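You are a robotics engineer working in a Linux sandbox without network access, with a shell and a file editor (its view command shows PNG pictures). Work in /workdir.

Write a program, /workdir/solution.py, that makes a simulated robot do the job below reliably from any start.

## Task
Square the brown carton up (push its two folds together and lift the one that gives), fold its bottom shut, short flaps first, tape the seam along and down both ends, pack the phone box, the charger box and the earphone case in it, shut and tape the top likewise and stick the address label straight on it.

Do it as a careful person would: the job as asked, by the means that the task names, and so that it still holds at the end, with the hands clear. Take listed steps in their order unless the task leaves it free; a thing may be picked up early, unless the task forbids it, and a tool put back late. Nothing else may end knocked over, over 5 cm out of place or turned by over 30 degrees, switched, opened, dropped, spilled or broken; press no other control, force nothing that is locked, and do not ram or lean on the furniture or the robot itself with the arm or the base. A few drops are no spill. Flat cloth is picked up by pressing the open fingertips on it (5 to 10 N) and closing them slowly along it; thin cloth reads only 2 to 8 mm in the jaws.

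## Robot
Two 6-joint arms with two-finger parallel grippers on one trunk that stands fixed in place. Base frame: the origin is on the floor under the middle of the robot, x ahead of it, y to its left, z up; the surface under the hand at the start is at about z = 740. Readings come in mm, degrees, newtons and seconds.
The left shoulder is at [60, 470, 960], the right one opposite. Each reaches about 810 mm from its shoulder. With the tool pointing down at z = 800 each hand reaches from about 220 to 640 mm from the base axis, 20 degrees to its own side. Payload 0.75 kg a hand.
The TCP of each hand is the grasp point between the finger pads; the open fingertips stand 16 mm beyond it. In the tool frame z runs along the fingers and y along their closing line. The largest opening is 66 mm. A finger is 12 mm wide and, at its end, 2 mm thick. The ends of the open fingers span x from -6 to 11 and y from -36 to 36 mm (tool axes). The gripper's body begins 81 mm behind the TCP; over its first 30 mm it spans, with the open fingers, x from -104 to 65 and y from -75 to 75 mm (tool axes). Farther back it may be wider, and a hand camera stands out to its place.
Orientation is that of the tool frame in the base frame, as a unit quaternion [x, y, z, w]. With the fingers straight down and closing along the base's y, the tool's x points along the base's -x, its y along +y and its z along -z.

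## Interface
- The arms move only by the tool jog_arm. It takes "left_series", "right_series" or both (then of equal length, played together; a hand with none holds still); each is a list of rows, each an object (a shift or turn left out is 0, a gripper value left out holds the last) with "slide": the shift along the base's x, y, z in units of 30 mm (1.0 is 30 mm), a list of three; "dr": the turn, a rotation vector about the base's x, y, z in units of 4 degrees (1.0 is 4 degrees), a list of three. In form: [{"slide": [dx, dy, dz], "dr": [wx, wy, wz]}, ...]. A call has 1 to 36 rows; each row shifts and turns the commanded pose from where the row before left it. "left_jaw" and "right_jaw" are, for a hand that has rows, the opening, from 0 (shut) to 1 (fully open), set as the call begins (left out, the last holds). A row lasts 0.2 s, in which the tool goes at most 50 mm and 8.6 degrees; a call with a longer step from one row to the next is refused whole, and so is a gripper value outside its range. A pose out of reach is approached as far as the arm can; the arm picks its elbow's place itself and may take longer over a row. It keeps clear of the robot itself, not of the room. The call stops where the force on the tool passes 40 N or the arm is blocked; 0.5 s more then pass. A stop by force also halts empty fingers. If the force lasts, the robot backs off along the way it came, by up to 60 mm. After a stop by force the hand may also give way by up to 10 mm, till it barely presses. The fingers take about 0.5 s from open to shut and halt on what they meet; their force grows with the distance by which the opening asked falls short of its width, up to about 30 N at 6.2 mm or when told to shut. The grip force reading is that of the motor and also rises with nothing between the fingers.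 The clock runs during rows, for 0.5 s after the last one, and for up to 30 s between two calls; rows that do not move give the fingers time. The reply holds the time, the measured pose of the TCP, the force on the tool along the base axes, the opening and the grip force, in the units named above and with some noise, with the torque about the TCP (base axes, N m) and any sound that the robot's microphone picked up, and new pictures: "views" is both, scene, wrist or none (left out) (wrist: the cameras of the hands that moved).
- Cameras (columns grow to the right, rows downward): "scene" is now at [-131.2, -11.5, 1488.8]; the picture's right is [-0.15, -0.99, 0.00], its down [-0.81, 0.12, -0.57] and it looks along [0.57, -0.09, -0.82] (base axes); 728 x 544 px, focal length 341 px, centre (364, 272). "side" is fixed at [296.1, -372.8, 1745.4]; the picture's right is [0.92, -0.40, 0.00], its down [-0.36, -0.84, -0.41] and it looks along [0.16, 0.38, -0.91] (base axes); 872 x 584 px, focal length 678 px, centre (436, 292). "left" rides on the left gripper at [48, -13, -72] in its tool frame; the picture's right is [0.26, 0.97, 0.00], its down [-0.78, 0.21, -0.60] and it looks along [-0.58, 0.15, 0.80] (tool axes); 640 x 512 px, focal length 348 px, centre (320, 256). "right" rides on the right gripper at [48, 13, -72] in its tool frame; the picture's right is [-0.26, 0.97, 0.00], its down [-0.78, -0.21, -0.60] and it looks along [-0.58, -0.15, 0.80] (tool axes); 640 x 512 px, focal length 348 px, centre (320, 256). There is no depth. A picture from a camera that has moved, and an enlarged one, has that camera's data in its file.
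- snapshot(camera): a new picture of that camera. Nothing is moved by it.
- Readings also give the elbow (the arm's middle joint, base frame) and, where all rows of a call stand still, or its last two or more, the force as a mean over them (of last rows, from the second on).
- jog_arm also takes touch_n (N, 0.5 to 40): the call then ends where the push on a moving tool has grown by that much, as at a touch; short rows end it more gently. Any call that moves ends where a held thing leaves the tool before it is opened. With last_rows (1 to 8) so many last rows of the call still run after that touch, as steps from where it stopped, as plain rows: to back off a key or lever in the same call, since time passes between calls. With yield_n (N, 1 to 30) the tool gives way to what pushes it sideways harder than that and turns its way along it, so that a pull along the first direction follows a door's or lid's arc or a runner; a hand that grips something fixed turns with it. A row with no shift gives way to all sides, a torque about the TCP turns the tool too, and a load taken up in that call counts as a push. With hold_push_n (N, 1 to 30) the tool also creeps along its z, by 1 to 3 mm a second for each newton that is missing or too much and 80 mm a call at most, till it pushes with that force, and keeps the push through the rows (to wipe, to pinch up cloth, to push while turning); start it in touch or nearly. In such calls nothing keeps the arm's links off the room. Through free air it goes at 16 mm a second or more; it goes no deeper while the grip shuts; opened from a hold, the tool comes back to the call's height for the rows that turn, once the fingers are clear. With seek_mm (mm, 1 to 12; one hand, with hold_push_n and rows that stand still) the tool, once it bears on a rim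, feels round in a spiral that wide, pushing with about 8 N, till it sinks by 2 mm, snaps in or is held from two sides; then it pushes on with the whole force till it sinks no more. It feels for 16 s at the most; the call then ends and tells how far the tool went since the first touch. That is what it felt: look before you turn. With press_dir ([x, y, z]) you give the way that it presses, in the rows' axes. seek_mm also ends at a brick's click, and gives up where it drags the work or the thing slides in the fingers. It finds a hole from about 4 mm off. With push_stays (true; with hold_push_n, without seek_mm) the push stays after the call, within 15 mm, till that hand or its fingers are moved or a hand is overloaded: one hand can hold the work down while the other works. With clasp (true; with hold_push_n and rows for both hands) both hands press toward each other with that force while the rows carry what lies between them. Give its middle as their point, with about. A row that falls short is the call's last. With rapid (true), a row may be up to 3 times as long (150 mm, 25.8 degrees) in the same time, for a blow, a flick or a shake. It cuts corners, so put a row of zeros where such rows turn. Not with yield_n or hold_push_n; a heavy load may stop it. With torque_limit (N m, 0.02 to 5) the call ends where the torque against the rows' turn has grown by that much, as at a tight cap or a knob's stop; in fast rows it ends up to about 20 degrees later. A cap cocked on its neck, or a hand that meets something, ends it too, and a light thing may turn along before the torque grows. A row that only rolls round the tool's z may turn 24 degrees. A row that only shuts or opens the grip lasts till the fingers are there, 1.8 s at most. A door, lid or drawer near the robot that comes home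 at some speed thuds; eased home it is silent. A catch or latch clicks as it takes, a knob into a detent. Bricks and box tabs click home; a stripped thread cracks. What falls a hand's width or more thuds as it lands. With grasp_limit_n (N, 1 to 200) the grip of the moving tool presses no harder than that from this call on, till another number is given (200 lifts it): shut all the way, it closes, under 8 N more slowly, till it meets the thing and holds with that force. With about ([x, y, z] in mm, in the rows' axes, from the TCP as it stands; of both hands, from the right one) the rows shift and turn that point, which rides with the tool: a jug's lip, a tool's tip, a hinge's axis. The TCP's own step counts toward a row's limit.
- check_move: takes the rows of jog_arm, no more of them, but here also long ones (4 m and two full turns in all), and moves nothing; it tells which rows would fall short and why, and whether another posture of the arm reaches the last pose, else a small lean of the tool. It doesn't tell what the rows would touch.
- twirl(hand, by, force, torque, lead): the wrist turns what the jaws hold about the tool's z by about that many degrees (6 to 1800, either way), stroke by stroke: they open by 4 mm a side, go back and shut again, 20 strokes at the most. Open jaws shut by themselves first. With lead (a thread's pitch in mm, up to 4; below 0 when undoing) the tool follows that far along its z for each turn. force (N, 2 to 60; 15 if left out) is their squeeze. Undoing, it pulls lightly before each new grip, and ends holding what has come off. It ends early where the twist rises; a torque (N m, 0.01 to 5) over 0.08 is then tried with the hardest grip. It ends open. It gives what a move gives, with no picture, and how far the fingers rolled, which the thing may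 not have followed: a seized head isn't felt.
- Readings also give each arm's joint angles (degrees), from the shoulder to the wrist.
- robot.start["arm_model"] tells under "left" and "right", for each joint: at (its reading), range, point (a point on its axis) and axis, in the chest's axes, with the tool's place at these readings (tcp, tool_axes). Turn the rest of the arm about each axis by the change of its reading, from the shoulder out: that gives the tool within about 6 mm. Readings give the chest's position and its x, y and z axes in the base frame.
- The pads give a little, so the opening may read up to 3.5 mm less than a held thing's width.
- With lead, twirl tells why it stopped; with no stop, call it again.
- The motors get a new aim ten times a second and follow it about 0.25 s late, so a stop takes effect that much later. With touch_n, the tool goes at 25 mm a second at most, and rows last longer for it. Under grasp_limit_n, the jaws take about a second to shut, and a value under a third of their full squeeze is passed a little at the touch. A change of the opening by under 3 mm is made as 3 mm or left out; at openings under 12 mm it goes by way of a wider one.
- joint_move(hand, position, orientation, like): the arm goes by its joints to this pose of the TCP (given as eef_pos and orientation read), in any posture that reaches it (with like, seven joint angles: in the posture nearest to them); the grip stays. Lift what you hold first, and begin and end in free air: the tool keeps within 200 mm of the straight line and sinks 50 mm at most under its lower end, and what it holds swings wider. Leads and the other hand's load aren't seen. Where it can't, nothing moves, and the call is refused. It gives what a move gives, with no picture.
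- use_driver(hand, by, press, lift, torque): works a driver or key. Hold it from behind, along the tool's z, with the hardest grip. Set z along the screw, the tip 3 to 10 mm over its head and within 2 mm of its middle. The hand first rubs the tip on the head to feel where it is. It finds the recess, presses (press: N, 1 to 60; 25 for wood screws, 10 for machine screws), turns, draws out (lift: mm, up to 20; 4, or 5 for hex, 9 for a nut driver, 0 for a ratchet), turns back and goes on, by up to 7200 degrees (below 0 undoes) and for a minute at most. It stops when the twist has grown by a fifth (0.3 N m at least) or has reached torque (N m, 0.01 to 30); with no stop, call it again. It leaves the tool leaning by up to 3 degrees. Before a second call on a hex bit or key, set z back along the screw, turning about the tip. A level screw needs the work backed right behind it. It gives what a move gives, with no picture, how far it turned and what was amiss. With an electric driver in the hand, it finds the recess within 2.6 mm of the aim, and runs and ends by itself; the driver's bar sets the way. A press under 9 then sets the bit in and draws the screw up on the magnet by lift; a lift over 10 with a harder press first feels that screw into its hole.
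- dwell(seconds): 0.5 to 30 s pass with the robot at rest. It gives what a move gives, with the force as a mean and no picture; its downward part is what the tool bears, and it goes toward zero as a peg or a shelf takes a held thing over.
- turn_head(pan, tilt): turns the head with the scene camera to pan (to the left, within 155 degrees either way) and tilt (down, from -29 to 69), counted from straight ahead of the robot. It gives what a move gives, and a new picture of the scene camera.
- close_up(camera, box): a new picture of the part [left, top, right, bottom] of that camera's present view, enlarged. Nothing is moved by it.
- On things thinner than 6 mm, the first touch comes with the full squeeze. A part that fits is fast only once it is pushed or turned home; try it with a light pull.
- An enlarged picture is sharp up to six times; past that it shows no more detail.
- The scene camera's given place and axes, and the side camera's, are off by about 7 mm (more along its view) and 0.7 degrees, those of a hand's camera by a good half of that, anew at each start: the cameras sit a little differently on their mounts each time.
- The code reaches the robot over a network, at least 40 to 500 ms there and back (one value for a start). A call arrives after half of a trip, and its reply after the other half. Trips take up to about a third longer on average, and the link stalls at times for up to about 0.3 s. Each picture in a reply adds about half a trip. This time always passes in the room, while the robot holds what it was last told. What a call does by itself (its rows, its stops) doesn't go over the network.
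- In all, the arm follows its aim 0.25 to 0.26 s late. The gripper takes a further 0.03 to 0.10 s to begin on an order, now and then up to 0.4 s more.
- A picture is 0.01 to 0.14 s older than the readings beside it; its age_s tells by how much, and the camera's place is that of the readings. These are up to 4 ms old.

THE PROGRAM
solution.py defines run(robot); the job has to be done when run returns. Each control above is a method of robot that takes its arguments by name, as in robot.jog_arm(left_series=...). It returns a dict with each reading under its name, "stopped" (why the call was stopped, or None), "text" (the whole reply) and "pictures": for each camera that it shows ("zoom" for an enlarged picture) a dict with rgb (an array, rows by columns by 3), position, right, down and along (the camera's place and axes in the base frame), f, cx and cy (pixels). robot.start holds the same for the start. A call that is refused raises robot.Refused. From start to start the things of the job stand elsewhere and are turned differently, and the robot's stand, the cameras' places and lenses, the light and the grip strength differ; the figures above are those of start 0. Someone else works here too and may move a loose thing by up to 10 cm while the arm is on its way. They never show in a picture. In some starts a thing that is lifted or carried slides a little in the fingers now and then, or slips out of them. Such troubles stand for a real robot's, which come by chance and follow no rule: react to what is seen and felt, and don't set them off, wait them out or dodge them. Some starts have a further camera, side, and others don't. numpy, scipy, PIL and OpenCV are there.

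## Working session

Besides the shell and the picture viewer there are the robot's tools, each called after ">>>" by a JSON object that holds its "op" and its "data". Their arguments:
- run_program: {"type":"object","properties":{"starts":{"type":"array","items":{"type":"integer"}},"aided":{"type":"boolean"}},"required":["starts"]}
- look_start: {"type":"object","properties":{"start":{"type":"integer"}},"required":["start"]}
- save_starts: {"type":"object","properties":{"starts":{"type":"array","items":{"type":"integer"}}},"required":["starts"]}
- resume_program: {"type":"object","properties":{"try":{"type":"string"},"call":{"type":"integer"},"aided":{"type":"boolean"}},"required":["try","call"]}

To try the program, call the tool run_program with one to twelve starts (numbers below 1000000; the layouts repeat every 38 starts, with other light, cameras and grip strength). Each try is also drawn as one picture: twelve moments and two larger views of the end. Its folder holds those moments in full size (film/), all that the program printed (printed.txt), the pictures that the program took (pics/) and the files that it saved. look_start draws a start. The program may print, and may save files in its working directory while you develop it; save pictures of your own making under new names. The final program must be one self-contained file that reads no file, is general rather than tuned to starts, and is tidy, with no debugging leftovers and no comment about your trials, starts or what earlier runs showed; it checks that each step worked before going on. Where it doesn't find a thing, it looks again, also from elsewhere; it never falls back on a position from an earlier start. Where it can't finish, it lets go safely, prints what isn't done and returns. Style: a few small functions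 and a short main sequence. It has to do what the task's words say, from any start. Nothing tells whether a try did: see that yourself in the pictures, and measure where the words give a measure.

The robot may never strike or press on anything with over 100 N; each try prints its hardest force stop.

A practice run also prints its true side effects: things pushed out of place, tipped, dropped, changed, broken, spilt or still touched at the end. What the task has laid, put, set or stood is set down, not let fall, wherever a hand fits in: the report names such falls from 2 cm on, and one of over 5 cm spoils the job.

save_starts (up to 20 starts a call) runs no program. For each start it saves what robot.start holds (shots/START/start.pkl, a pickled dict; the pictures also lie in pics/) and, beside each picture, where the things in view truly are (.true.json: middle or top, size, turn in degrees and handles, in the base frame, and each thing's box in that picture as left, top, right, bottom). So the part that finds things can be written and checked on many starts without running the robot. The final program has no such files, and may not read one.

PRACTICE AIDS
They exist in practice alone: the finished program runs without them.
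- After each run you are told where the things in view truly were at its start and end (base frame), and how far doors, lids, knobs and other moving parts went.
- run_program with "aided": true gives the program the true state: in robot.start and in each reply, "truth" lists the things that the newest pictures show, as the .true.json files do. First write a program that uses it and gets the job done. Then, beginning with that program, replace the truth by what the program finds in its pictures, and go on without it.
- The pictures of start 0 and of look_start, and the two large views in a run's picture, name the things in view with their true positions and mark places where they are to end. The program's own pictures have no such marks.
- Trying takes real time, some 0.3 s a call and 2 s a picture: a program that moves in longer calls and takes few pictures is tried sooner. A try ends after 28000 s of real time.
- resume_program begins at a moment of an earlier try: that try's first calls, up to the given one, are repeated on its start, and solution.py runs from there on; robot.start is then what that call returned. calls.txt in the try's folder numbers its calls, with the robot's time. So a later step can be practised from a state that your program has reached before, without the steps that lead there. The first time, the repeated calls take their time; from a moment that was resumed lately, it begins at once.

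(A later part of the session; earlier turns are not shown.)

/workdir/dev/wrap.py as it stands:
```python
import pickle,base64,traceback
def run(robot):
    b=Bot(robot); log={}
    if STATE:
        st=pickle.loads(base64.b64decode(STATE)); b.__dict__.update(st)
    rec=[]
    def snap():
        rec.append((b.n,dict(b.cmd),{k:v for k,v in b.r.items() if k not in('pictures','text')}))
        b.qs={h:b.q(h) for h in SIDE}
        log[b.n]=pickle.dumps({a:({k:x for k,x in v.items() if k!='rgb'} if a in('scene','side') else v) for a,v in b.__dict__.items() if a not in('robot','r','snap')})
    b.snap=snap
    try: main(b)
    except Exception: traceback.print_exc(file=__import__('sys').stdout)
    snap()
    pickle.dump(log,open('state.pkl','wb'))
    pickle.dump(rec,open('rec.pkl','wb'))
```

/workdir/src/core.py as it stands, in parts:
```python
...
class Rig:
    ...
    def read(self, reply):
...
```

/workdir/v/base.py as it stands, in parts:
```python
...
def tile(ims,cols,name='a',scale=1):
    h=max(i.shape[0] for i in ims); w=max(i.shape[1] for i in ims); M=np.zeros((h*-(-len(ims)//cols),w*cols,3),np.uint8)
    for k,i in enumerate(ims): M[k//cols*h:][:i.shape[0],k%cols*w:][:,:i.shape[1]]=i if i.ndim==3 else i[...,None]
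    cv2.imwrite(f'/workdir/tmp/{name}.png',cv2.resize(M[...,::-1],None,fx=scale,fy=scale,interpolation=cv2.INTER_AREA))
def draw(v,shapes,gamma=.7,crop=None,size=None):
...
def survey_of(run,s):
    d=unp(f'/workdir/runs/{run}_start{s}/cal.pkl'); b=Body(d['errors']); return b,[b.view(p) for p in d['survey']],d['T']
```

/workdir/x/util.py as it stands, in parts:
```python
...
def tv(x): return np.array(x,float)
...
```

```bash
cd /workdir; cat src/tape.py src/flip.py src/label.py
```

```text
# ---------------------------------------------------------------- taping

# The gun's frame: the origin in the roller, x from the handle to the roller, y to the blade's side.
GUN_HANDLE = vec(-235.3, 33.6, 0)
GUN_WEIGHT, ROLLER, LEG, PRESS = 5.0, 12.0, 52.0, 6.0
END_WALL = LONG / 2 + CARD + ROLLER


def gun_grip(arm, gun):
    """The fingertips round the handle of the lying gun, rolled as far as it takes to keep the wrist off its limits."""
    for roll in (0, 4, 8, 12):
        R = turn(gun.R[:, 0], roll) @ frame(gun.R[:, 0] * sin(35) - Z * cos(35), y=-gun.R[:, 1])
        grip = Pose(gun.p + gun.R @ (GUN_HANDLE + 35 * X) - 3 * Z + R @ FINGERTIPS.p, R)
        postures = [arm.posture(shifted(grip, up * Z)) for up in (0, 70)]
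        if all(q is not None and abs(q[3]) < 145 and q[4] > 13 for q in postures):
            break
    return grip


def take_gun(rig, gun):
    hand, grip = rig.right, gun_grip(rig.right, gun)
    rig.swing({hand: shifted(grip, 40 * Z - 110 * grip.R[:, 2])}, jaws={hand: 66})
    rig.reach({hand: shifted(grip, -70 * grip.R[:, 2])})
    rig.reach({hand: grip}, speed=15)
    rig.grip(hand, 0)
    tcp = hand.tcp(hand.joints)
    hand.work, hand.load = Pose(tcp.R.T @ (gun.p - tcp.p), tcp.R.T @ gun.R), GUN_WEIGHT
    rig.move({hand: shifted(hand.target, 70 * Z)}, speed=10)
    return grip


def return_gun(rig, gun, grip):
    hand = rig.right
    rig.swing({hand: shifted(gun, 230 * Z)})
    hand.work = FINGERTIPS
    rig.reach({hand: shifted(grip, 45 * Z)})
    rig.move({hand: grip}, speed=8)
    hand.load = 0.0
    rig.move({hand: grip}, rest=2); rig.show('gun down',hand)
    rig.grip(hand, 66)
    rig.move({hand: [shifted(grip, -70 * grip.R[:, 2]), shifted(grip, 80 * Z - 110 * grip.R[:, 2])]})


def beside_seam(box, height=0.0, force=0.0):
    """The left hand's shut fingers on the far long flap, clear of the gun."""
    far = np.cross(box.along, Z)
    toward = unit(far + 0.7 * box.along)
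    return Pose(box.top + far * 52 + box.along * 20 + Z * (height + 6), leaning(toward, 45, x=toward), -force * Z)


class Stroke:
    """The roller's run over a carton: up one end wall, along the seam and down the other."""

    def __init__(self, rig, box):
        self.rig, self.box = rig, box
        self.axes = np.c_[box.along, np.cross(Z, box.along), Z]
        self.origin = box.top + Z * CARD / 2
        self.aside = 0.0

    def pose(self, along, up, tilt, ahead=0.0, down=0.0):
        """The roller this far along the seam and above the shut flaps, the handle tilted forward, pressing."""
        R = self.axes @ frame(Y, x=-Z * cos(tilt) - X * sin(tilt))
        return Pose(self.origin + self.axes @ vec(along, self.aside, up), R, self.axes @ vec(ahead, 0, -down))

    def place(self):
        """Where the roller is: along the seam, across it and above the flaps."""
        return (self.rig.right.pose.p - self.origin) @ self.axes

    def go(self, *stops):
        self.rig.move({self.rig.right: [self.pose(*stop) for stop in stops]}, speed=10); gsee(self.rig,np.round(stops[-1]),self.box,END)

    def roll(self, along):
        """Rolls on along the top; the roller runs where it points, so it is steered back to the seam."""
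        self.aside = float(np.clip(self.aside - 0.7 * self.place()[1], -18, 18))
        self.go((along, ROLLER, ramp(along, -95, -12, -50, 5, 20, 15, 100, 42), 1, PRESS))

    def climb(self):
        """Lays the first leg and brings the roller over the edge onto the seam."""
        self.rig.reach({self.rig.right: self.pose(-END_WALL - 15, -LEG, -48)})
        self.go((-END_WALL, -LEG, -48), (-END_WALL, -LEG, -48, PRESS))
        self.origin = self.origin + self.box.along * (self.place()[0] + END_WALL)
        self.go((-END_WALL, -8, -45, PRESS))
        self.go((-END_WALL, 6, -42, 3), (-END_WALL + 4, 19, -35, 2), (-98, 19, -20, 1))
        self.go((-95, ROLLER, -12, 1, PRESS))
        for along in (-70, -45, -20, 5):
            self.roll(along)

    def finish(self):
        """Rolls on till the roller drops over the far edge, lays the second leg and cuts the tape."""
        for along in (30, 55, 80):
            self.roll(along)
        self.origin = self.origin + Z * (self.place()[2] - ROLLER)
        for along in range(95, 170, 6):
            self.roll(along)
            if self.place()[2] < ROLLER - 7:
                break
        wall, self.aside = self.place()[0] + 2, 0.0
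        self.go((wall + 3, -5, 50, 1, 1), (wall + 3, -20, 58))
        self.rig.settle(self.rig.right, within=3); gsee(self.rig,'settled',self.box,END)
        self.go((wall, -22, 58, -3, 1))
        self.go((wall, -24, 58, -PRESS, 2))
        wall = self.place()[0]
        self.go((wall, -40, 58, -PRESS, 2))
        self.go((wall, -LEG - 12, 58, -PRESS, 2))
        self.rig.heard.clear()
        for tilt in range(48, 20, -4):
            self.go((wall, -LEG - 12, tilt, -PRESS))
            if 'snap' in self.rig.heard:
                break
        self.go((wall + 10, -LEG - 12, tilt), (wall + 30, -LEG, tilt), (wall + 35, 70, 30))


def tape_seam(rig, box, gun):
    """Tapes the seam that the left hand holds shut, and lays the gun back."""
    left, right = rig.arms
    stroke = Stroke(rig, box)
    grip = take_gun(rig, gun); calib_gun(rig)
    rig.move({right: shifted(right.target, 150 * Z)}); calib_gun(rig)
    rig.swing({right: stroke.pose(-190, 30, -30)}); calib_gun(rig)
    for st in ((-150,40,-48),(-150,40,-10)):
        rig.reach({right: stroke.pose(*st)}); calib_gun(rig); rig.call('snapshot',camera='left'); rig.call('snapshot',camera='scene'); rig.zoom(box.top-box.along*150+100*Z,200)
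    rig.reach({right: [stroke.pose(-165, 30, -48), stroke.pose(-165, -LEG, -48)]}); calib_gun(rig)
    stroke.climb()
    rig.move({left: [across_seam(box), across_seam(box, 40)]})
    rig.swing({left: beside_seam(box, 40)}, jaws={left: 0})
    rig.move({left: [beside_seam(box, 0, 3), beside_seam(box, 0, 14)]}, speed=12)
    stroke.finish()
    rig.move({left: [beside_seam(box), beside_seam(box, 80)]})
    rig.retire(left)
    return_gun(rig, gun, grip)
# ---------------------------------------------------------------- turning over

FORK = 44.0     # the opening with which a hand takes an upright edge of the carton


def turn_over(rig, box):
    """Takes the carton by two opposite upright edges, rolls it over their diagonal and sets it down at spot."""
    far = np.cross(box.along, Z)
    corner, bisector = box.along * (LONG / 2 + CARD) + far * (SHORT / 2 + CARD), unit(box.along + far)
    start, end = box.top - 58 * Z, at_height(box.top, TABLE + 60)

    def hands(centre, part, force=0.0, out=0.0):
        R = turn(corner, -180 * part)
        pitch = ramp(part, 0, 28, 1, -35)
        return {arm: Pose(centre + R @ (corner - bisector * (FORK / 2 - out)) * arm.side,
                          R @ frame(-unit(corner) * arm.side * cos(pitch) - Z * sin(pitch), x=Z), -R @ unit(corner) * arm.side * force)
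                for arm in rig.arms}

    high = [at_height(start + (end - start) * part, TABLE + 225) for part in np.linspace(0, 1, 13)]
    roll = in_step([hands(centre, part, 7) for centre, part in zip(high, np.linspace(0, 1, 13))])
    rig.swing(hands(start + 40 * Z, 0, out=60), jaws={arm: FORK for arm in rig.arms})
    rig.reach(hands(start, 0, out=15)); rig.show('near')
    rig.move(in_step([hands(start, 0), hands(start, 0, 7)]), speed=6, rest=2); fsee(rig,'clasp')
    rig.move(hands(high[0], 0, 7), speed=12); fsee(rig,'up')
    for k in range(4):
        rig.move(in_step([hands(centre, part, 7) for centre, part in list(zip(high, np.linspace(0, 1, 13)))[1+3*k:4+3*k]]), speed=12); fsee(rig,k)
    rig.move(hands(end + 20 * Z, 1, 7), speed=12); fsee(rig,'low')
    rig.move(hands(end - 4 * Z, 1, 7), speed=6); fsee(rig,'down')
    rig.move(in_step([hands(end, 1), hands(end + 5 * Z, 1, out=45), hands(end + 120 * Z, 1, out=70)]), speed=12); fsee(rig,'free')
# ---------------------------------------------------------------- label

LABEL, BITE = (114.0, 76.0), 14.0       # the label's size, and how far onto it the fingertips go
# The left hand on the label's near end: which way up it is, and how far it is swung round in the label's plane.
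Pinch = namedtuple('Pinch', 'roll swing')


def on_label(pinch, point, along, slope):
    """The fingertips at a point of the label, whose end they hold bent up by slope."""
    across = np.cross(Z, along)
    return Pose(point, turn(across, slope) @ turn(Z, pinch.swing) @ frame(along, x=across * pinch.roll))


def peeling(pinch, label, slope):
    """The left hand's poses before the label's free end, round it, and having drawn the label off."""
    at = on_label(pinch, label.centre + Z * label.size[2] - label.along * (LABEL[0] / 2 - BITE), label.along, slope)
    return shifted(at, -26 * label.along), at, shifted(at, -30 * label.along + 40 * Z), shifted(at, -35 * label.along + 120 * Z)


def label_place(box):
    return box.top + Z * CARD / 2 + np.cross(Z, box.along) * 22


def laying(pinch, box, height=0.0, back=0.0):
    slope = math.degrees(math.asin(min(0.7, 0.42 / cos(pinch.swing))))
    return on_label(pinch, label_place(box) + box.along * (LABEL[0] / 2 - BITE + back) + Z * height, -box.along, slope)


def choose_pinch(rig, label, box):
    """The flattest way to take the label that keeps the hand off the carton and serves to lay it, too."""
    arm = rig.left

    def easy(pose):
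        q = arm.posture(pose)
        return q is not None and q[2] > 48 and q[4] > 14 and np.abs(q[[3, 5]]).max() < 162

    options = [(Pinch(roll, swing), slope) for roll in (1, -1) for swing in range(-60, 31, 10) for slope in range(20, 61, 5)]
    for pinch, slope in sorted(options, key=lambda option: option[1] + 0.4 * abs(option[0].swing)):
        poses = peeling(pinch, label, slope)
        if (all(map(easy, poses + (laying(pinch, box), laying(pinch, box, 90, 40))))
                and min(arm.clearance(pose, rig.obstacles, 30) for pose in poses) > 12):
            return pinch, slope
    raise Trouble('the label is out of reach')


def take_label(rig, label, box):
    hand = rig.left
    pinch, slope = choose_pinch(rig, label, box); print(pinch, slope)
    before, at, *off = peeling(pinch, label, slope)
    rig.swing({hand: shifted(before, 70 * Z)}, jaws={hand: 36})
    rig.reach({hand: before}); rig.call('snapshot',camera='left')
    rig.reach({hand: at}, speed=10); lsee(rig,'at',0); rig.call('snapshot',camera='left')
    rig.grip(hand, 0); lsee(rig,'shut',0); rig.call('snapshot',camera='left')
    rig.move({hand: off[0]}, speed=6); lsee(rig,'pull',0); rig.call('snapshot',camera='left')
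    rig.move({hand: off[1]}, speed=10); lsee(rig,'off',0); rig.call('snapshot',camera='left')
    return pinch


def smoothing(box, along, aside=0.0, height=0.0, force=0.0):
    """The right hand's fingertips on the label."""
    return Pose(label_place(box) + box.along * along + np.cross(Z, box.along) * aside + Z * (height + 2),
                leaning(-box.along, 25, x=-box.along), -force * Z)


def stick_label(rig, pinch, box):
    left, right = rig.arms
    rig.swing({left: laying(pinch, box, 100)})
    rig.reach({left: laying(pinch, box, 75)}); lsee(rig,'over'); rig.call('snapshot',camera='left')
    rig.move({left: laying(pinch, box, 50, 10)}, speed=8); lsee(rig,'50',0)
    rig.move({left: laying(pinch, box, 30, 4)}, speed=8); lsee(rig,'30',0); rig.call('snapshot',camera='left')
    rig.move({left: laying(pinch, box, 10, 1)}, speed=8); lsee(rig,'10'); rig.call('snapshot',camera='left')
    rig.swing({right: smoothing(box, -45, 0, 60)}, jaws={right: 30})
    rig.reach({right: smoothing(box, -45, 0, 20)})
    rig.move({right: [smoothing(box, -45, 0, 0, 2), smoothing(box, -45, 0, 0, 7)]}, speed=8); lsee(rig,'pressed',0)
    rig.move({right: smoothing(box, 5, 0, 0, 7)}, speed=8); lsee(rig,'wiped')
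    rig.move({left: laying(pinch, box, 16, 1)}, jaws={left: 14}, rest=3); lsee(rig,'open',0); rig.call('snapshot',camera='left')
    rig.move({left: laying(pinch, box, 18, 45)}, speed=6); lsee(rig,'out'); rig.call('snapshot',camera='left')
    rig.move({left: laying(pinch, box, 100, 60)})
    rig.move({right: smoothing(box, 52, 0, 0, 7)}, speed=8); lsee(rig,'wiped',0)
    rig.move({right: [smoothing(box, 52), smoothing(box, 52, 0, 80)]})
    rig.retire(); lsee(rig,'done',0); rig.zoom(box.top,140); rig.zoom(box.top,140,'side')
```

```bash
cd /workdir; cat x/util.py x/wrap.py mk.py dry.py v/base.py v/t.py x/c2.py z.sh; cat x/a2.py
```

```text
from scipy.optimize import least_squares
def tv(x): return np.array(x,float)
def true_flat(b):
    """centre of the flat carton and the direction from its right fold to its left one"""
    w=b.T['back wall']; a=level(yaw_of(w['axis'])-90)
    return at_height(tv(w['centre'])+a*75,TABLE),a
def true_box(b):
    """standing box: centre on the table, t, w"""
    if 'DRY' in globals() and b.T['left wall']['now']<60: return b.dev.get("spot",vec(372,-135,TABLE)),SEAM,np.cross(Z,SEAM)
    c=b.T['brown carton']; f=tv(c['centre']); t=level(c['yaw']); th=b.T['left wall']['now']
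    w=np.cross(Z,t); s=np.sign((tv(b.T['back wall']['centre'])-f)@w)
    m=f+s*w*76.6*sin(th)+t*75*cos(th)
    if t@vec(-.3,1,0)<0: t=-t
    return at_height(m,TABLE),t,np.cross(Z,t)
def flaps(b,tag='',end='bottom'):
    T=b.T; c,t,w=true_box(b)
    print(b.n,tag,'LRFB',[round(T.get(f'{h} {end} flap',{}).get('now',-999)) for h in('left','right','front','back')],'th',T['left wall']['now'],c[:2].round(),round(yaw_of(t)),T['brown carton']['tilt'],*[f"{a.name[0]} lag{(np.c_[t,w,Z].T@a.lag()).round()} F{norm(b.F(a)):.0f}" for a in b.arms])


Scene=namedtuple('Scene','edge mat carton gun feeder goods')
def true_scene(T):
    class B: pass
    B.T=T; lead=T.get('yellow test lead',{'centre':[325,386]})['centre']
    goods={}
    for k in('charger box','phone box','earphone case'):
        t=T[k]; L,W,H=t['size']; goods[k]=Thing(at_height(t['centre'],TABLE),level(t['yaw']+90*(W>L)),(max(L,W),min(L,W),H))
    l=T['address label']; a=level(l['yaw']+90)
    g=T.get('blue tape gun',{'centre':[470,-500,769],'yaw':0}); G=turn(Z,g['yaw'])
    return Scene(lead[0]-85,lead[1]-116,Thing(*true_flat(B),(370,248,12)),Pose(tv(g['centre'])+G@vec(141.5,-50.5,0),G),[Thing(at_height(l['centre'],TABLE)+a*26,a,(120,122,75)),Thing(at_height(l['centre'],TABLE),a,(114,80,75))],goods)
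def survey(b):
    b.retire(); b.call('turn_head',pan=-15,tilt=55); return true_scene(b.T)
def prelude(b):
    for i in range(1 if 'DRY' in globals() else 7):
        sc=survey(b)
        plan=plan_clearing(b,sc)
        if not plan: break
        if take(b,plan[1]): put_down(b,plan[2])
    b.dev['spot']=work_spot(sc); b.dev['scene']=sc
    return sc
def lay_flat(b):
    goal=flat_goal(b.dev['scene'])
    for i in range(6):
        c,a=true_flat(b); print('flat',c,round(yaw_of(a)),'goal',goal[1])
        if norm(c-goal)<12 and abs(wrap(yaw_of(a)-90))<5: break
        drag_flat(b,c,a,goal)
        if 'DRY' in globals(): return goal,Y
    return c,a
def true_base(b):
    if 'DRY' in globals(): return vec(375,-200,TABLE),Y
    b.call('snapshot',camera='scene'); c=b.T['brown carton']; return at_height(tv(c['centre']),TABLE),-level(c['yaw'])
def spot(b): return b.dev['spot']
def the_box(b,z=912,h=248):
    c,t,w=true_box(b); b.obstacles=[Thing(c,t,(227,157,h))]; return Box(at_height(c,z),t)
def true_gun(b,G0):
    t=b.T['blue tape gun']; c=tv(t['centre']); h=tv(t['handles'][0])
    def res(w):
        G=Rotation.from_rotvec(w).as_matrix()@G0; hz=math.hypot(G[0,0],G[1,0])
        return np.r_[c+G@vec(-93.8,-16.9,0)-h,2*(math.degrees(math.acos(np.clip(G[2,2],-1,1)))-t['tilt']),2*hz*wrap(yaw_of(G[:,0])-t['yaw']),w*10]
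    G=Rotation.from_rotvec(least_squares(res,np.zeros(3)).x).as_matrix()@G0
    return Pose(c+G@vec(141.5,-50.5,0),G)
def calib_gun(b):
    if 'DRY' in globals(): return
    h=b.right; g=true_gun(b,h.pose.R); tcp=h.tcp(h.joints); old=h.work
    h.work=Pose(tcp.R.T@(g.p-tcp.p),tcp.R.T@g.R); pr('calib',h.work.p-old.p,turn_between(old.R,h.work.R))
def gsee(b,tag,box,end='bottom'):
    h=b.right; g=true_gun(b,h.pose.R); t=box.along; B=np.c_[t,np.cross(Z,t),Z]; c,t2,_=true_box(b)
    pr(b.n,tag,'r',(B.T@(g.p-box.top-2*Z)).round(),'ax',(B.T@g.R[:,2]*57.3).round()[[0,2]],'al',round(yaw_of((-g.R[2,0],-g.R[:,0]@t))),'e',(B.T@(g.p-h.pose.p)).round(),'lag',(B.T@h.lag()).round(),'box',(B.T@(c-box.top))[:2].round(),' '.join(b.dev.pop('news',[])))
def pr(*a): print(' '.join(' '.join(str(int(v)) for v in x).join('[]') if isinstance(x,np.ndarray) else str(x) for x in a))
def fsee(b,tag):
    c=b.T['brown carton']; pr(b.n,tag,tv(c['centre']),c['yaw'],c['tilt'],'in',tv(b.T['inside']['top']),*[x for a in b.arms for x in (a.name[0],a.lag().round(),b.F(a).round(),round(a.width))])
def psee(b,tag,name,box,arm):
    g=b.T[name]; c,t,w=true_box(b); B=np.c_[t,-w,Z]
    pr(b.n,tag,name[:5],B.T@(tv(g['centre'])-c+TABLE*Z),'tilt',g['tilt'],'box',(B.T@(c-box.top))[:2].round(),round(yaw_of(t)),'LRFB',[round(b.T[f'{h} top flap']['now']) for h in('left','right','front','back')],'lag',(B.T@arm.lag()).round(),round(arm.width))
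def open_box(b):
    b.call('snapshot',camera='scene'); box=the_box(b,838,176); b.obstacles=[b.obstacles[0]._replace(size=(227,230,176))]; return box
def lsee(b,tag,zoom=True):
    b.call('snapshot',camera='scene'); t=b.T['address label']; L=b.left
    pr(b.n,tag,tv(t['centre']),t['yaw'],t['tilt'],t['foot_top_z'],'tip',L.pose.p,'lag',L.lag(),b.F(L),round(L.width,1),*b.dev.pop('news',[]))
    if zoom: b.zoom(L.pose.p,110); b.zoom(L.pose.p,110,'side')
def pack(v):
    s=v.shot; return dict(s.picture,rgb=cv2.imencode('.png',v.rgb)[1],cam=s.camera.name,joints=s.joints,width=s.width)
def dump(b,name,**k):
    if 'DRY' not in globals(): pickle.dump(dict(k,T=dict(b.T),errors={c.name:c.errors for c in(b.head,b.left.camera,b.right.camera)}),open(name+'.pkl','wb'))
import pickle,base64,traceback,sys,io
np.set_printoptions(precision=1,suppress=True,linewidth=220)
class DevRig(Rig):
    def __init__(s,robot):
        s.T={}; s.n=0; s.log={}; s.depth=0; s.rec=[]; s.dev={}; s.side=robot.start['pictures'].get('side'); s.scene=robot.start['pictures'].get('scene')
        Rig.__init__(s,robot)
    def read(s,r):
        if 'left_width' in r: s.r={k:v for k,v in r.items() if k not in('pictures','truth')}
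        for t in r.get('truth') or []: s.T[t['name'].replace('brown carton ','')]=t
        for l in r['text'].split('\n'):
            if l.startswith('heard'): s.dev.setdefault('news',[]).append(l[7:])
            if l.startswith('heard') and s.dev.get('hear',1) or 'out of reach' in l: print('TEXT',s.n,l[:200])
        if r.get('stopped'): print('STOP',s.n,r['stopped'][:110])
        if 'scene' in r.get('pictures',{}): s.scene=r['pictures']['scene']
        return Rig.read(s,r)
    def snap(s):
        f=io.BytesIO(); Pk(f).dump({a:v for a,v in s.__dict__.items() if a not in('robot','log','rec')}); s.log[s.n]=f.getvalue()
    def call(s,c,**k):
        s.n+=1; r=Rig.call(s,c,**k)
        s.rec.append((s.n,[(a.goal,a.joints,a.aim,a.force,a.way,a.leads) for a in s.arms]))
        if c!='jog_arm': s.snap()
        return r
    def play(s,*a,**k):
        Rig.play(s,*a,**k); s.snap()
    def F(s,a): return vec(*s.r[a.name+'_wrist_force'])
    def show(s,tag='',*arms):
        print(f'[{s.n}] {tag}',*[f'{a.name[0].upper()}{a.pose.p.round()} lag{a.lag().round()} F{s.F(a).round()} w{a.width:.0f}' for a in arms or s.arms])
    def zoom(s,P,h,cam='scene'):
        p=s.side if cam=='side' else s.scene
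        if p is None: return
        d=np.array(P,float)-p['position']; w=d@p['along']; u=p['cx']+p['f']*(d@p['right'])/w; v=p['cy']+p['f']*(d@p['down'])/w
        h=h*p['f']/w; H,W=2*p['cy'],2*p['cx']
        if 'DRY' not in globals(): return s.call('close_up',camera=cam,box=[int(max(0,u-h)),int(max(0,v-h*.7)),int(min(W,u+h)),int(min(H,v+h*.7))])['pictures']['zoom']
    def carton(s,tag=''):
        T=s.T; c=T.get('brown carton',{})
        print(f'[{s.n}]',tag,'ctn',c.get('centre'),c.get('yaw'),c.get('tilt'),'th',T['left wall']['now'],' '.join(f"{''.join(w[0] if w!='back' else 'k' for w in k.split()[:2])}={t['now']:.0f}" for k,t in sorted(T.items()) if 'flap' in k and abs(t.get('now',0))>=2.5))
class Pk(pickle.Pickler):
    def persistent_id(s,o): return o.shape if isinstance(o,np.ndarray) and o.ndim==3 and o.size>1e5 else None
class Unp(pickle.Unpickler):
    def persistent_load(s,shape): return np.broadcast_to(np.uint8(0),shape)
    def find_class(s,m,n): return globals()[n] if m.split('.')[0] not in('numpy','builtins','collections','copyreg') else super().find_class(m,n)
def run(robot):
    import types
    sys.modules.setdefault(Arm.__module__,types.ModuleType(Arm.__module__))
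    for k,v in list(globals().items()):
        if isinstance(v,type) and v.__module__==Arm.__module__: setattr(sys.modules[Arm.__module__],k,v)
    b=DevRig(robot)
    if STATE:
        st=Unp(io.BytesIO(base64.b64decode(STATE))).load()
        if 'cmd' in st:
            b.T=st['T']; b.n=st['n']; b.side=st['side']; b.scene=st['scene']; b.dev['old']=st
            for a in b.arms:
                p,R=st['cmd'][a.name]; a.aim=Pose(p+8*Z,R@turn(Y,0))
        else: b.__dict__.update(st)
        for a in b.arms: a.__dict__.setdefault('leads',np.array([-FRICTION,FRICTION]))
    try: main(b)
    except Exception: traceback.print_exc(file=sys.stdout,limit=-4); b.show('end')
    pickle.dump(b.log,open('state.pkl','wb')); pickle.dump(b.rec,open('rec.pkl','wb'))
#!/usr/bin/env python3
# mk.py [run:call] experiment.py : all of src/ + x/util.py + experiment + harness
import sys,pickle,base64,glob,py_compile,os
os.chdir('/workdir'); a=sys.argv[1:]; st=''
if ':' in a[0]:
    r,c=a.pop(0).split(':'); r,_,s=r.partition('_'); d=glob.glob(f'runs/{int(r):03d}_start{s or "*"}')[0]
    log=pickle.load(open(d+'/state.pkl','rb')); c=int(c) if c else max(log)
    st=base64.b64encode(log[c]).decode(); print(d,c)
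src=[f'src/{n}.py' for n in open('src/ORDER').read().split()]
open('solution.py','w').write(''.join(open(f).read()+'\n' for f in src+['x/util.py']+a)+f'STATE={st!r}\n'+open('x/wrap.py').read())
py_compile.compile('solution.py',doraise=True)
os.system('python3 dry.py')
#!/usr/bin/env python3
"""kinematic dry run of solution.py (ideal arms): only exceptions are printed"""
import sys,io,contextlib,pickle,os
os.chdir('/workdir'); sys.path.insert(0,'.'); from tab import truth
T=list(truth(25).values()); d=pickle.load(open('shots/25/start.pkl','rb'))
G={'__name__':'sol','DRY':True}; exec(compile(open('solution.py').read(),'solution.py','exec'),G); np=G['np']; os.chdir('tmp')
class Fake:
    class Refused(Exception): pass
    start=dict(d,truth=T)
    def __getattr__(s,n): return lambda **k: dict(stopped=None,text='',pictures=dict(d['pictures'],zoom=d['pictures']['scene']))
play=G['Rig'].play; worst={}
def fake(s,tracks,*a,**k):
    for arm,t in tracks.items():
        Q=np.array([q for q,f in t]); w=worst.setdefault(arm.name,[Q.min(0),Q.max(0)]); w[0]=np.minimum(w[0],Q.min(0)); w[1]=np.maximum(w[1],Q.max(0))
        if Q[:,4].min()<12 or Q[:,2].min()<46 or abs(Q[:,[3,5]]).max()>160:
            f=sys._getframe()
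            while f.f_code.co_name in('fake','play','move','swing','reach','grip','settle','feel'): f=f.f_back
            sys.stderr.write(f'  {arm.name} {f.f_code.co_name}:{f.f_lineno} {Q.min(0).round()[2:]} {Q.max(0).round()[2:]}\n')
    play(s,tracks,*a,**k)
    for arm in s.arms: arm.joints=arm.goal
G['Rig'].play=fake
if G['STATE']:
    import base64
    st=G['Unp'](io.BytesIO(base64.b64decode(G['STATE']))).load()
    if 'cmd' in st:
        Fake.start=dict(Fake.start)
        for h in('left','right'): Fake.start[h+'_joint angles']=np.insert(st['qs'][h] if 'qs' in st else G['Arm'](h).postures(G['Pose'](st['cmd'][h][0]+16*st['cmd'][h][1][:,2],st['cmd'][h][1]))[0],2,0)
buf=io.StringIO()
with contextlib.redirect_stdout(buf): G['run'](Fake())
t=buf.getvalue()
if 'Traceback' in t: print(t[t.index('Traceback'):][-900:])
print('dry',*[f'{k}: {v[0].round()} .. {v[1].round()}' for k,v in worst.items()])
exec(open('/workdir/x/load.py').read())
import json,time
np.set_printoptions(precision=2)
class Body:
    def __init__(s,errors=None):
        s.left,s.right=s.arms=Arm('left'),Arm('right'); s.head=Camera('scene'); s.cams={c.name:c for c in(s.head,s.left.camera,s.right.camera)}
        for a in s.arms: a.joints=a.goal=np.zeros(6); a.width=66
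        for k,e in (errors or {}).items():
            s.cams[k].errors=e
            if s.cams[k].arm: s.cams[k].arm.offsets=e[6:]
    def view(s,p): return View(Shot(s.cams[p['cam']],dict(p,rgb=cv2.imdecode(p['rgb'],1) if p['rgb'].ndim<3 else p['rgb']),p['joints'],p['width']))
def unp(f): return Unp(open(f,'rb')).load()
def tile(ims,cols,name='a',scale=1):
    h=max(i.shape[0] for i in ims); w=max(i.shape[1] for i in ims); M=np.zeros((h*-(-len(ims)//cols),w*cols,3),np.uint8)
    for k,i in enumerate(ims): M[k//cols*h:][:i.shape[0],k%cols*w:][:,:i.shape[1]]=i if i.ndim==3 else i[...,None]
    cv2.imwrite(f'/workdir/tmp/{name}.png',cv2.resize(M[...,::-1],None,fx=scale,fy=scale,interpolation=cv2.INTER_AREA))
def draw(v,shapes,gamma=.7,crop=None,size=None):
    im=(255*(v.rgb/255.)**gamma).astype(np.uint8); k=1; o=np.zeros(2)
    if crop is not None:
        c=v.pixels(crop[0]); h=crop[1]*v.f/norm(crop[0]-v.p); k=size/2/h; o=size/2-k*c
        im=cv2.warpAffine(im,np.c_[np.eye(2)*k,o],(size,size),flags=cv2.INTER_CUBIC)
    for sh,col in zip(shapes,[(255,0,0),(0,255,255),(255,0,255),(0,255,0),(255,255,0),(0,0,255)]*3):
        for u in v.pixels(sh.points[in_sight(v,sh)])*k+o:
            if abs(u).max()<3000: cv2.circle(im,tuple((u*16).round().astype(int)),16,col,-1,cv2.LINE_AA,4)
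    return im
def survey_of(run,s):
    d=unp(f'/workdir/runs/{run}_start{s}/cal.pkl'); b=Body(d['errors']); return b,[b.view(p) for p in d['survey']],d['T']
exec(open('/workdir/v/base.py').read())
b,V,T=survey_of(105,19); t=time.time(); [v.ridges for v in V]; print(time.time()-t)
use=[V[1],V[3],V[4]]; ims=[]; sh=[]
for k in SHAPES:
    t=time.time(); model=lambda x:on_table(SHAPES[k],x); m=locate(use,model,vec(480,80,0),(210,200),90,keep=6); g=T[k.replace('label','address label')]
    print(k,m,g['centre'],g['yaw'],round(time.time()-t,1)); sh.append(model(m.values))
    ims+=[draw(v,sh[-1:],crop=(sh[-1].points.mean(0),max(SIZES[k])*.7),size=300) for v in use[:2]]
tile([np.hstack(ims[:4]),np.hstack(ims[4:]),np.hstack([np.uint8(v.ridges.max(0)*255)[:512,:600] for v in (V[2],V[3])])],1)
END='top'
def main(b):
    if 'DRY' in globals(): globals()['fit_cameras']=lambda *a: np.float64(0); fit_cameras.info=()
    cal=calibrate(b); stand_back(b)
    vs=[look(b,b.head),look_at(b,b.head,vec(450,70,TABLE),300),look_at(b,b.head,vec(450,-330,TABLE),340),look(b,b.left.camera),look(b,b.right.camera)]
    dump(b,'cal',cal=[pack(v) for v in cal],survey=[pack(v) for v in vs])
#!/bin/bash
# z.sh cols scale [regex] [lastN]: montage of the last run's pictures
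cd /workdir; d=${RUN:-$(ls -d runs/* | tail -1)}; rm -f tmp/a.png
f=$(ls $d/pics/*.png 2>/dev/null | grep -E "${3:-zoom}" | grep -v /000_ | tail -n ${4:-100})
[ -z "$f" ] && f=$(ls $d/film/*.png | tail -n 3)
python3 mont.py tmp/a.png $1 $2 $f
END='bottom'
def main(b):
    prelude(b)
    c,a=lay_flat(b)
    squeeze_open(b,c,a); b.carton('squared')
    stand_on_top_flaps(b,*true_base(b),spot(b)); b.call('snapshot',camera='scene'); flaps(b,'S1')
    c,t,w=true_box(b); fold_short_flaps(b,Box(at_height(c,912),t)); b.zoom(c+170*Z,200)
```

```bash
cd /workdir; cat x/load.py; cat > v/t.py <<'E'
exec(open('/workdir/v/base.py').read())
b,V,T=survey_of(105,19)
print([v.rgb.shape for v in V])
tile([draw(v,[]) for v in V[1:]],2,scale=1)
for k in ('brown carton','back wall','front wall','blue tape gun'): print(T[k])
print(T.keys())
E
python3 v/t.py
```

```text
import sys,pickle,io,glob,types,numpy as np
G={'__name__':'sol'}
exec(''.join(open(f'/workdir/src/{n}.py').read()+'\n' for n in open('/workdir/src/ORDER').read().split())+open('/workdir/x/util.py').read()+'STATE=""\n'+open('/workdir/x/wrap.py').read(),G)
globals().update({k:v for k,v in G.items() if k!='__name__'})
def rec(run,s="*"): return Unp(open(glob.glob(f"/workdir/runs/{run:03d}_start{s}")[0]+"/rec.pkl","rb")).load()
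sys.modules['<run_path>']=types.ModuleType('<run_path>')
def states(run,s="*"):
    log=pickle.load(open(glob.glob(f"/workdir/runs/{run:03d}_start{s}")[0]+"/state.pkl","rb"))
    return {n:Unp(io.BytesIO(v)).load() for n,v in log.items()}
def jac(a,q):
    t0=a.tcp(q); J=[]
    for i in range(6):
        t=a.tcp(q+0.01*np.eye(6)[i]); J.append(np.r_[(t.p-t0.p)/1000,np.radians(turn_between(t0.R,t.R))]/np.radians(0.01))
    return np.array(J)
[(544, 728, 3), (544, 728, 3), (544, 728, 3), (512, 640, 3), (512, 640, 3)]
{'name': 'brown carton', 'centre': [470.0, -66.0, 742.0], 'size': [220.0, 96.0, 4.0], 'yaw': -89.0, 'tilt': 0, 'foot_top_z': [740.0, 743.0]}
{'name': 'brown carton back wall', 'centre': [473.0, -216.0, 751.0], 'moves': 'turns', 'axis': [-1.0, -0.02, 0.0], 'pivot': [475.0, -326.0, 749.0], 'now': 178.0, 'shut_open': [90.0, 0.0]}Traceback (most recent call last):
  File "/workdir/v/t.py", line 5, in <module>
    for k in ('brown carton','back wall','front wall','blue tape gun'): print(T[k])
                                                                              ~^^^
KeyError: 'front wall'
```

View /workdir/tmp/a.png

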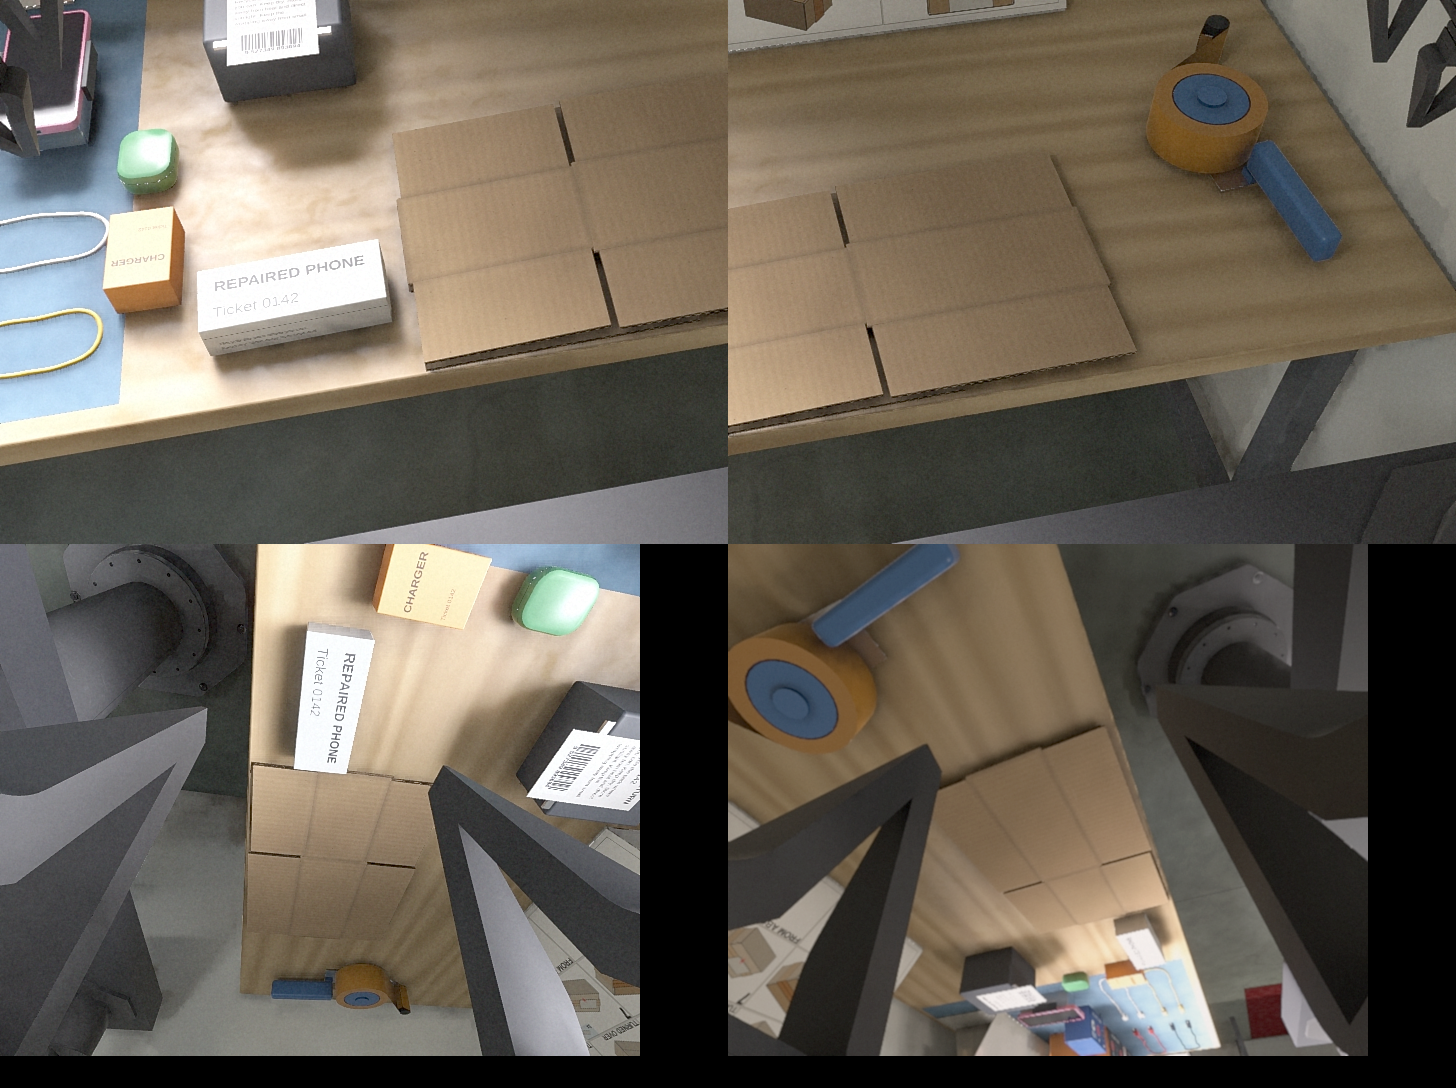

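```bash
cd /workdir; cat > v/t.py <<'E'
exec(open('/workdir/v/base.py').read())
b,V,T=survey_of(105,19)
for k,t in T.items():
    if 'flap' in k or 'wall' in k or 'gun' in k or 'case' in k: print(k,{a:v for a,v in t.items() if a not in('name','moves','shut_open')})
c=tv(T['earphone case']['centre']); g=tv(T['blue tape gun']['centre'])
tile([draw(v,[],crop=(c,50),size=330) for v in (V[1],V[3])]+[draw(v,[],crop=(g,170),size=330) for v in (V[3],)]+[draw(v,[],crop=(g+X*70,100),size=330) for v in (V[2],V[4])]+[draw(V[2],[],crop=(g-X*70,100),size=330)],3)
E
python3 v/t.py
```

```text
earphone case {'centre': [592.0, 250.0, 752.0], 'size': [46.0, 58.0, 24.0], 'yaw': 88.0, 'tilt': 0, 'foot_top_z': [740.0, 764.0]}
left bottom flap {'centre': [387.0, -33.0, 748.0], 'handles': [[357.0, -57.0, 749.0]], 'axis': [0.02, -1.0, 0.03], 'pivot': [425.0, -32.0, 748.0], 'now': 0.0}
front bottom flap {'centre': [384.0, -68.0, 742.0], 'handles': [[353.0, -33.0, 742.0]], 'axis': [-0.02, 1.0, 0.0], 'pivot': [422.0, -67.0, 742.0], 'now': 0.0}
back bottom flap {'centre': [387.0, -218.0, 751.0], 'handles': [[358.0, -254.0, 751.0]], 'axis': [0.02, -1.0, 0.0], 'pivot': [425.0, -217.0, 751.0], 'now': 0.0}
left wall {'centre': [469.0, -31.0, 748.0], 'axis': [-1.0, -0.02, 0.0], 'pivot': [471.0, -106.0, 749.0], 'now': 2.0}
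back wall {'centre': [473.0, -216.0, 751.0], 'axis': [-1.0, -0.02, 0.0], 'pivot': [475.0, -326.0, 749.0], 'now': 178.0}
left top flap {'centre': [551.0, -29.0, 748.0], 'handles': [[581.0, -28.0, 748.0]], 'axis': [-0.02, 1.0, -0.03], 'pivot': [513.0, -30.0, 748.0], 'now': 0.0}
front top flap {'centre': [556.0, -64.0, 742.0], 'handles': [[586.0, -63.0, 742.0]], 'axis': [0.02, -1.0, 0.0], 'pivot': [518.0, -65.0, 742.0], 'now': 0.0}
back top flap {'centre': [559.0, -214.0, 751.0], 'handles': [[589.0, -213.0, 751.0]], 'axis': [-0.02, 1.0, 0.0], 'pivot': [521.0, -215.0, 751.0], 'now': 0.0}
blue tape gun {'centre': [564.0, -493.0, 769.0], 'size': [307.0, 125.0, 58.0], 'yaw': 5.0, 'tilt': 0, 'foot_top_z': [740.0, 798.0], 'handles': [[472.0, -518.0, 769.0]]}
right bottom flap {'centre': [391.0, -253.0, 744.0], 'handles': [[361.0, -229.0, 744.0]], 'axis': [-0.02, 1.0, -0.03], 'pivot': [430.0, -252.0, 744.0], 'now': -0.0}
right wall {'centre': [474.0, -251.0, 744.0], 'axis': [-1.0, -0.02, 0.0], 'pivot': [472.0, -176.0, 743.0], 'now': 2.0}
right top flap {'centre': [556.0, -249.0, 744.0], 'handles': [[586.0, -248.0, 744.0]], 'axis': [0.02, -1.0, 0.03], 'pivot': [518.0, -250.0, 744.0], 'now': -0.0}
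```

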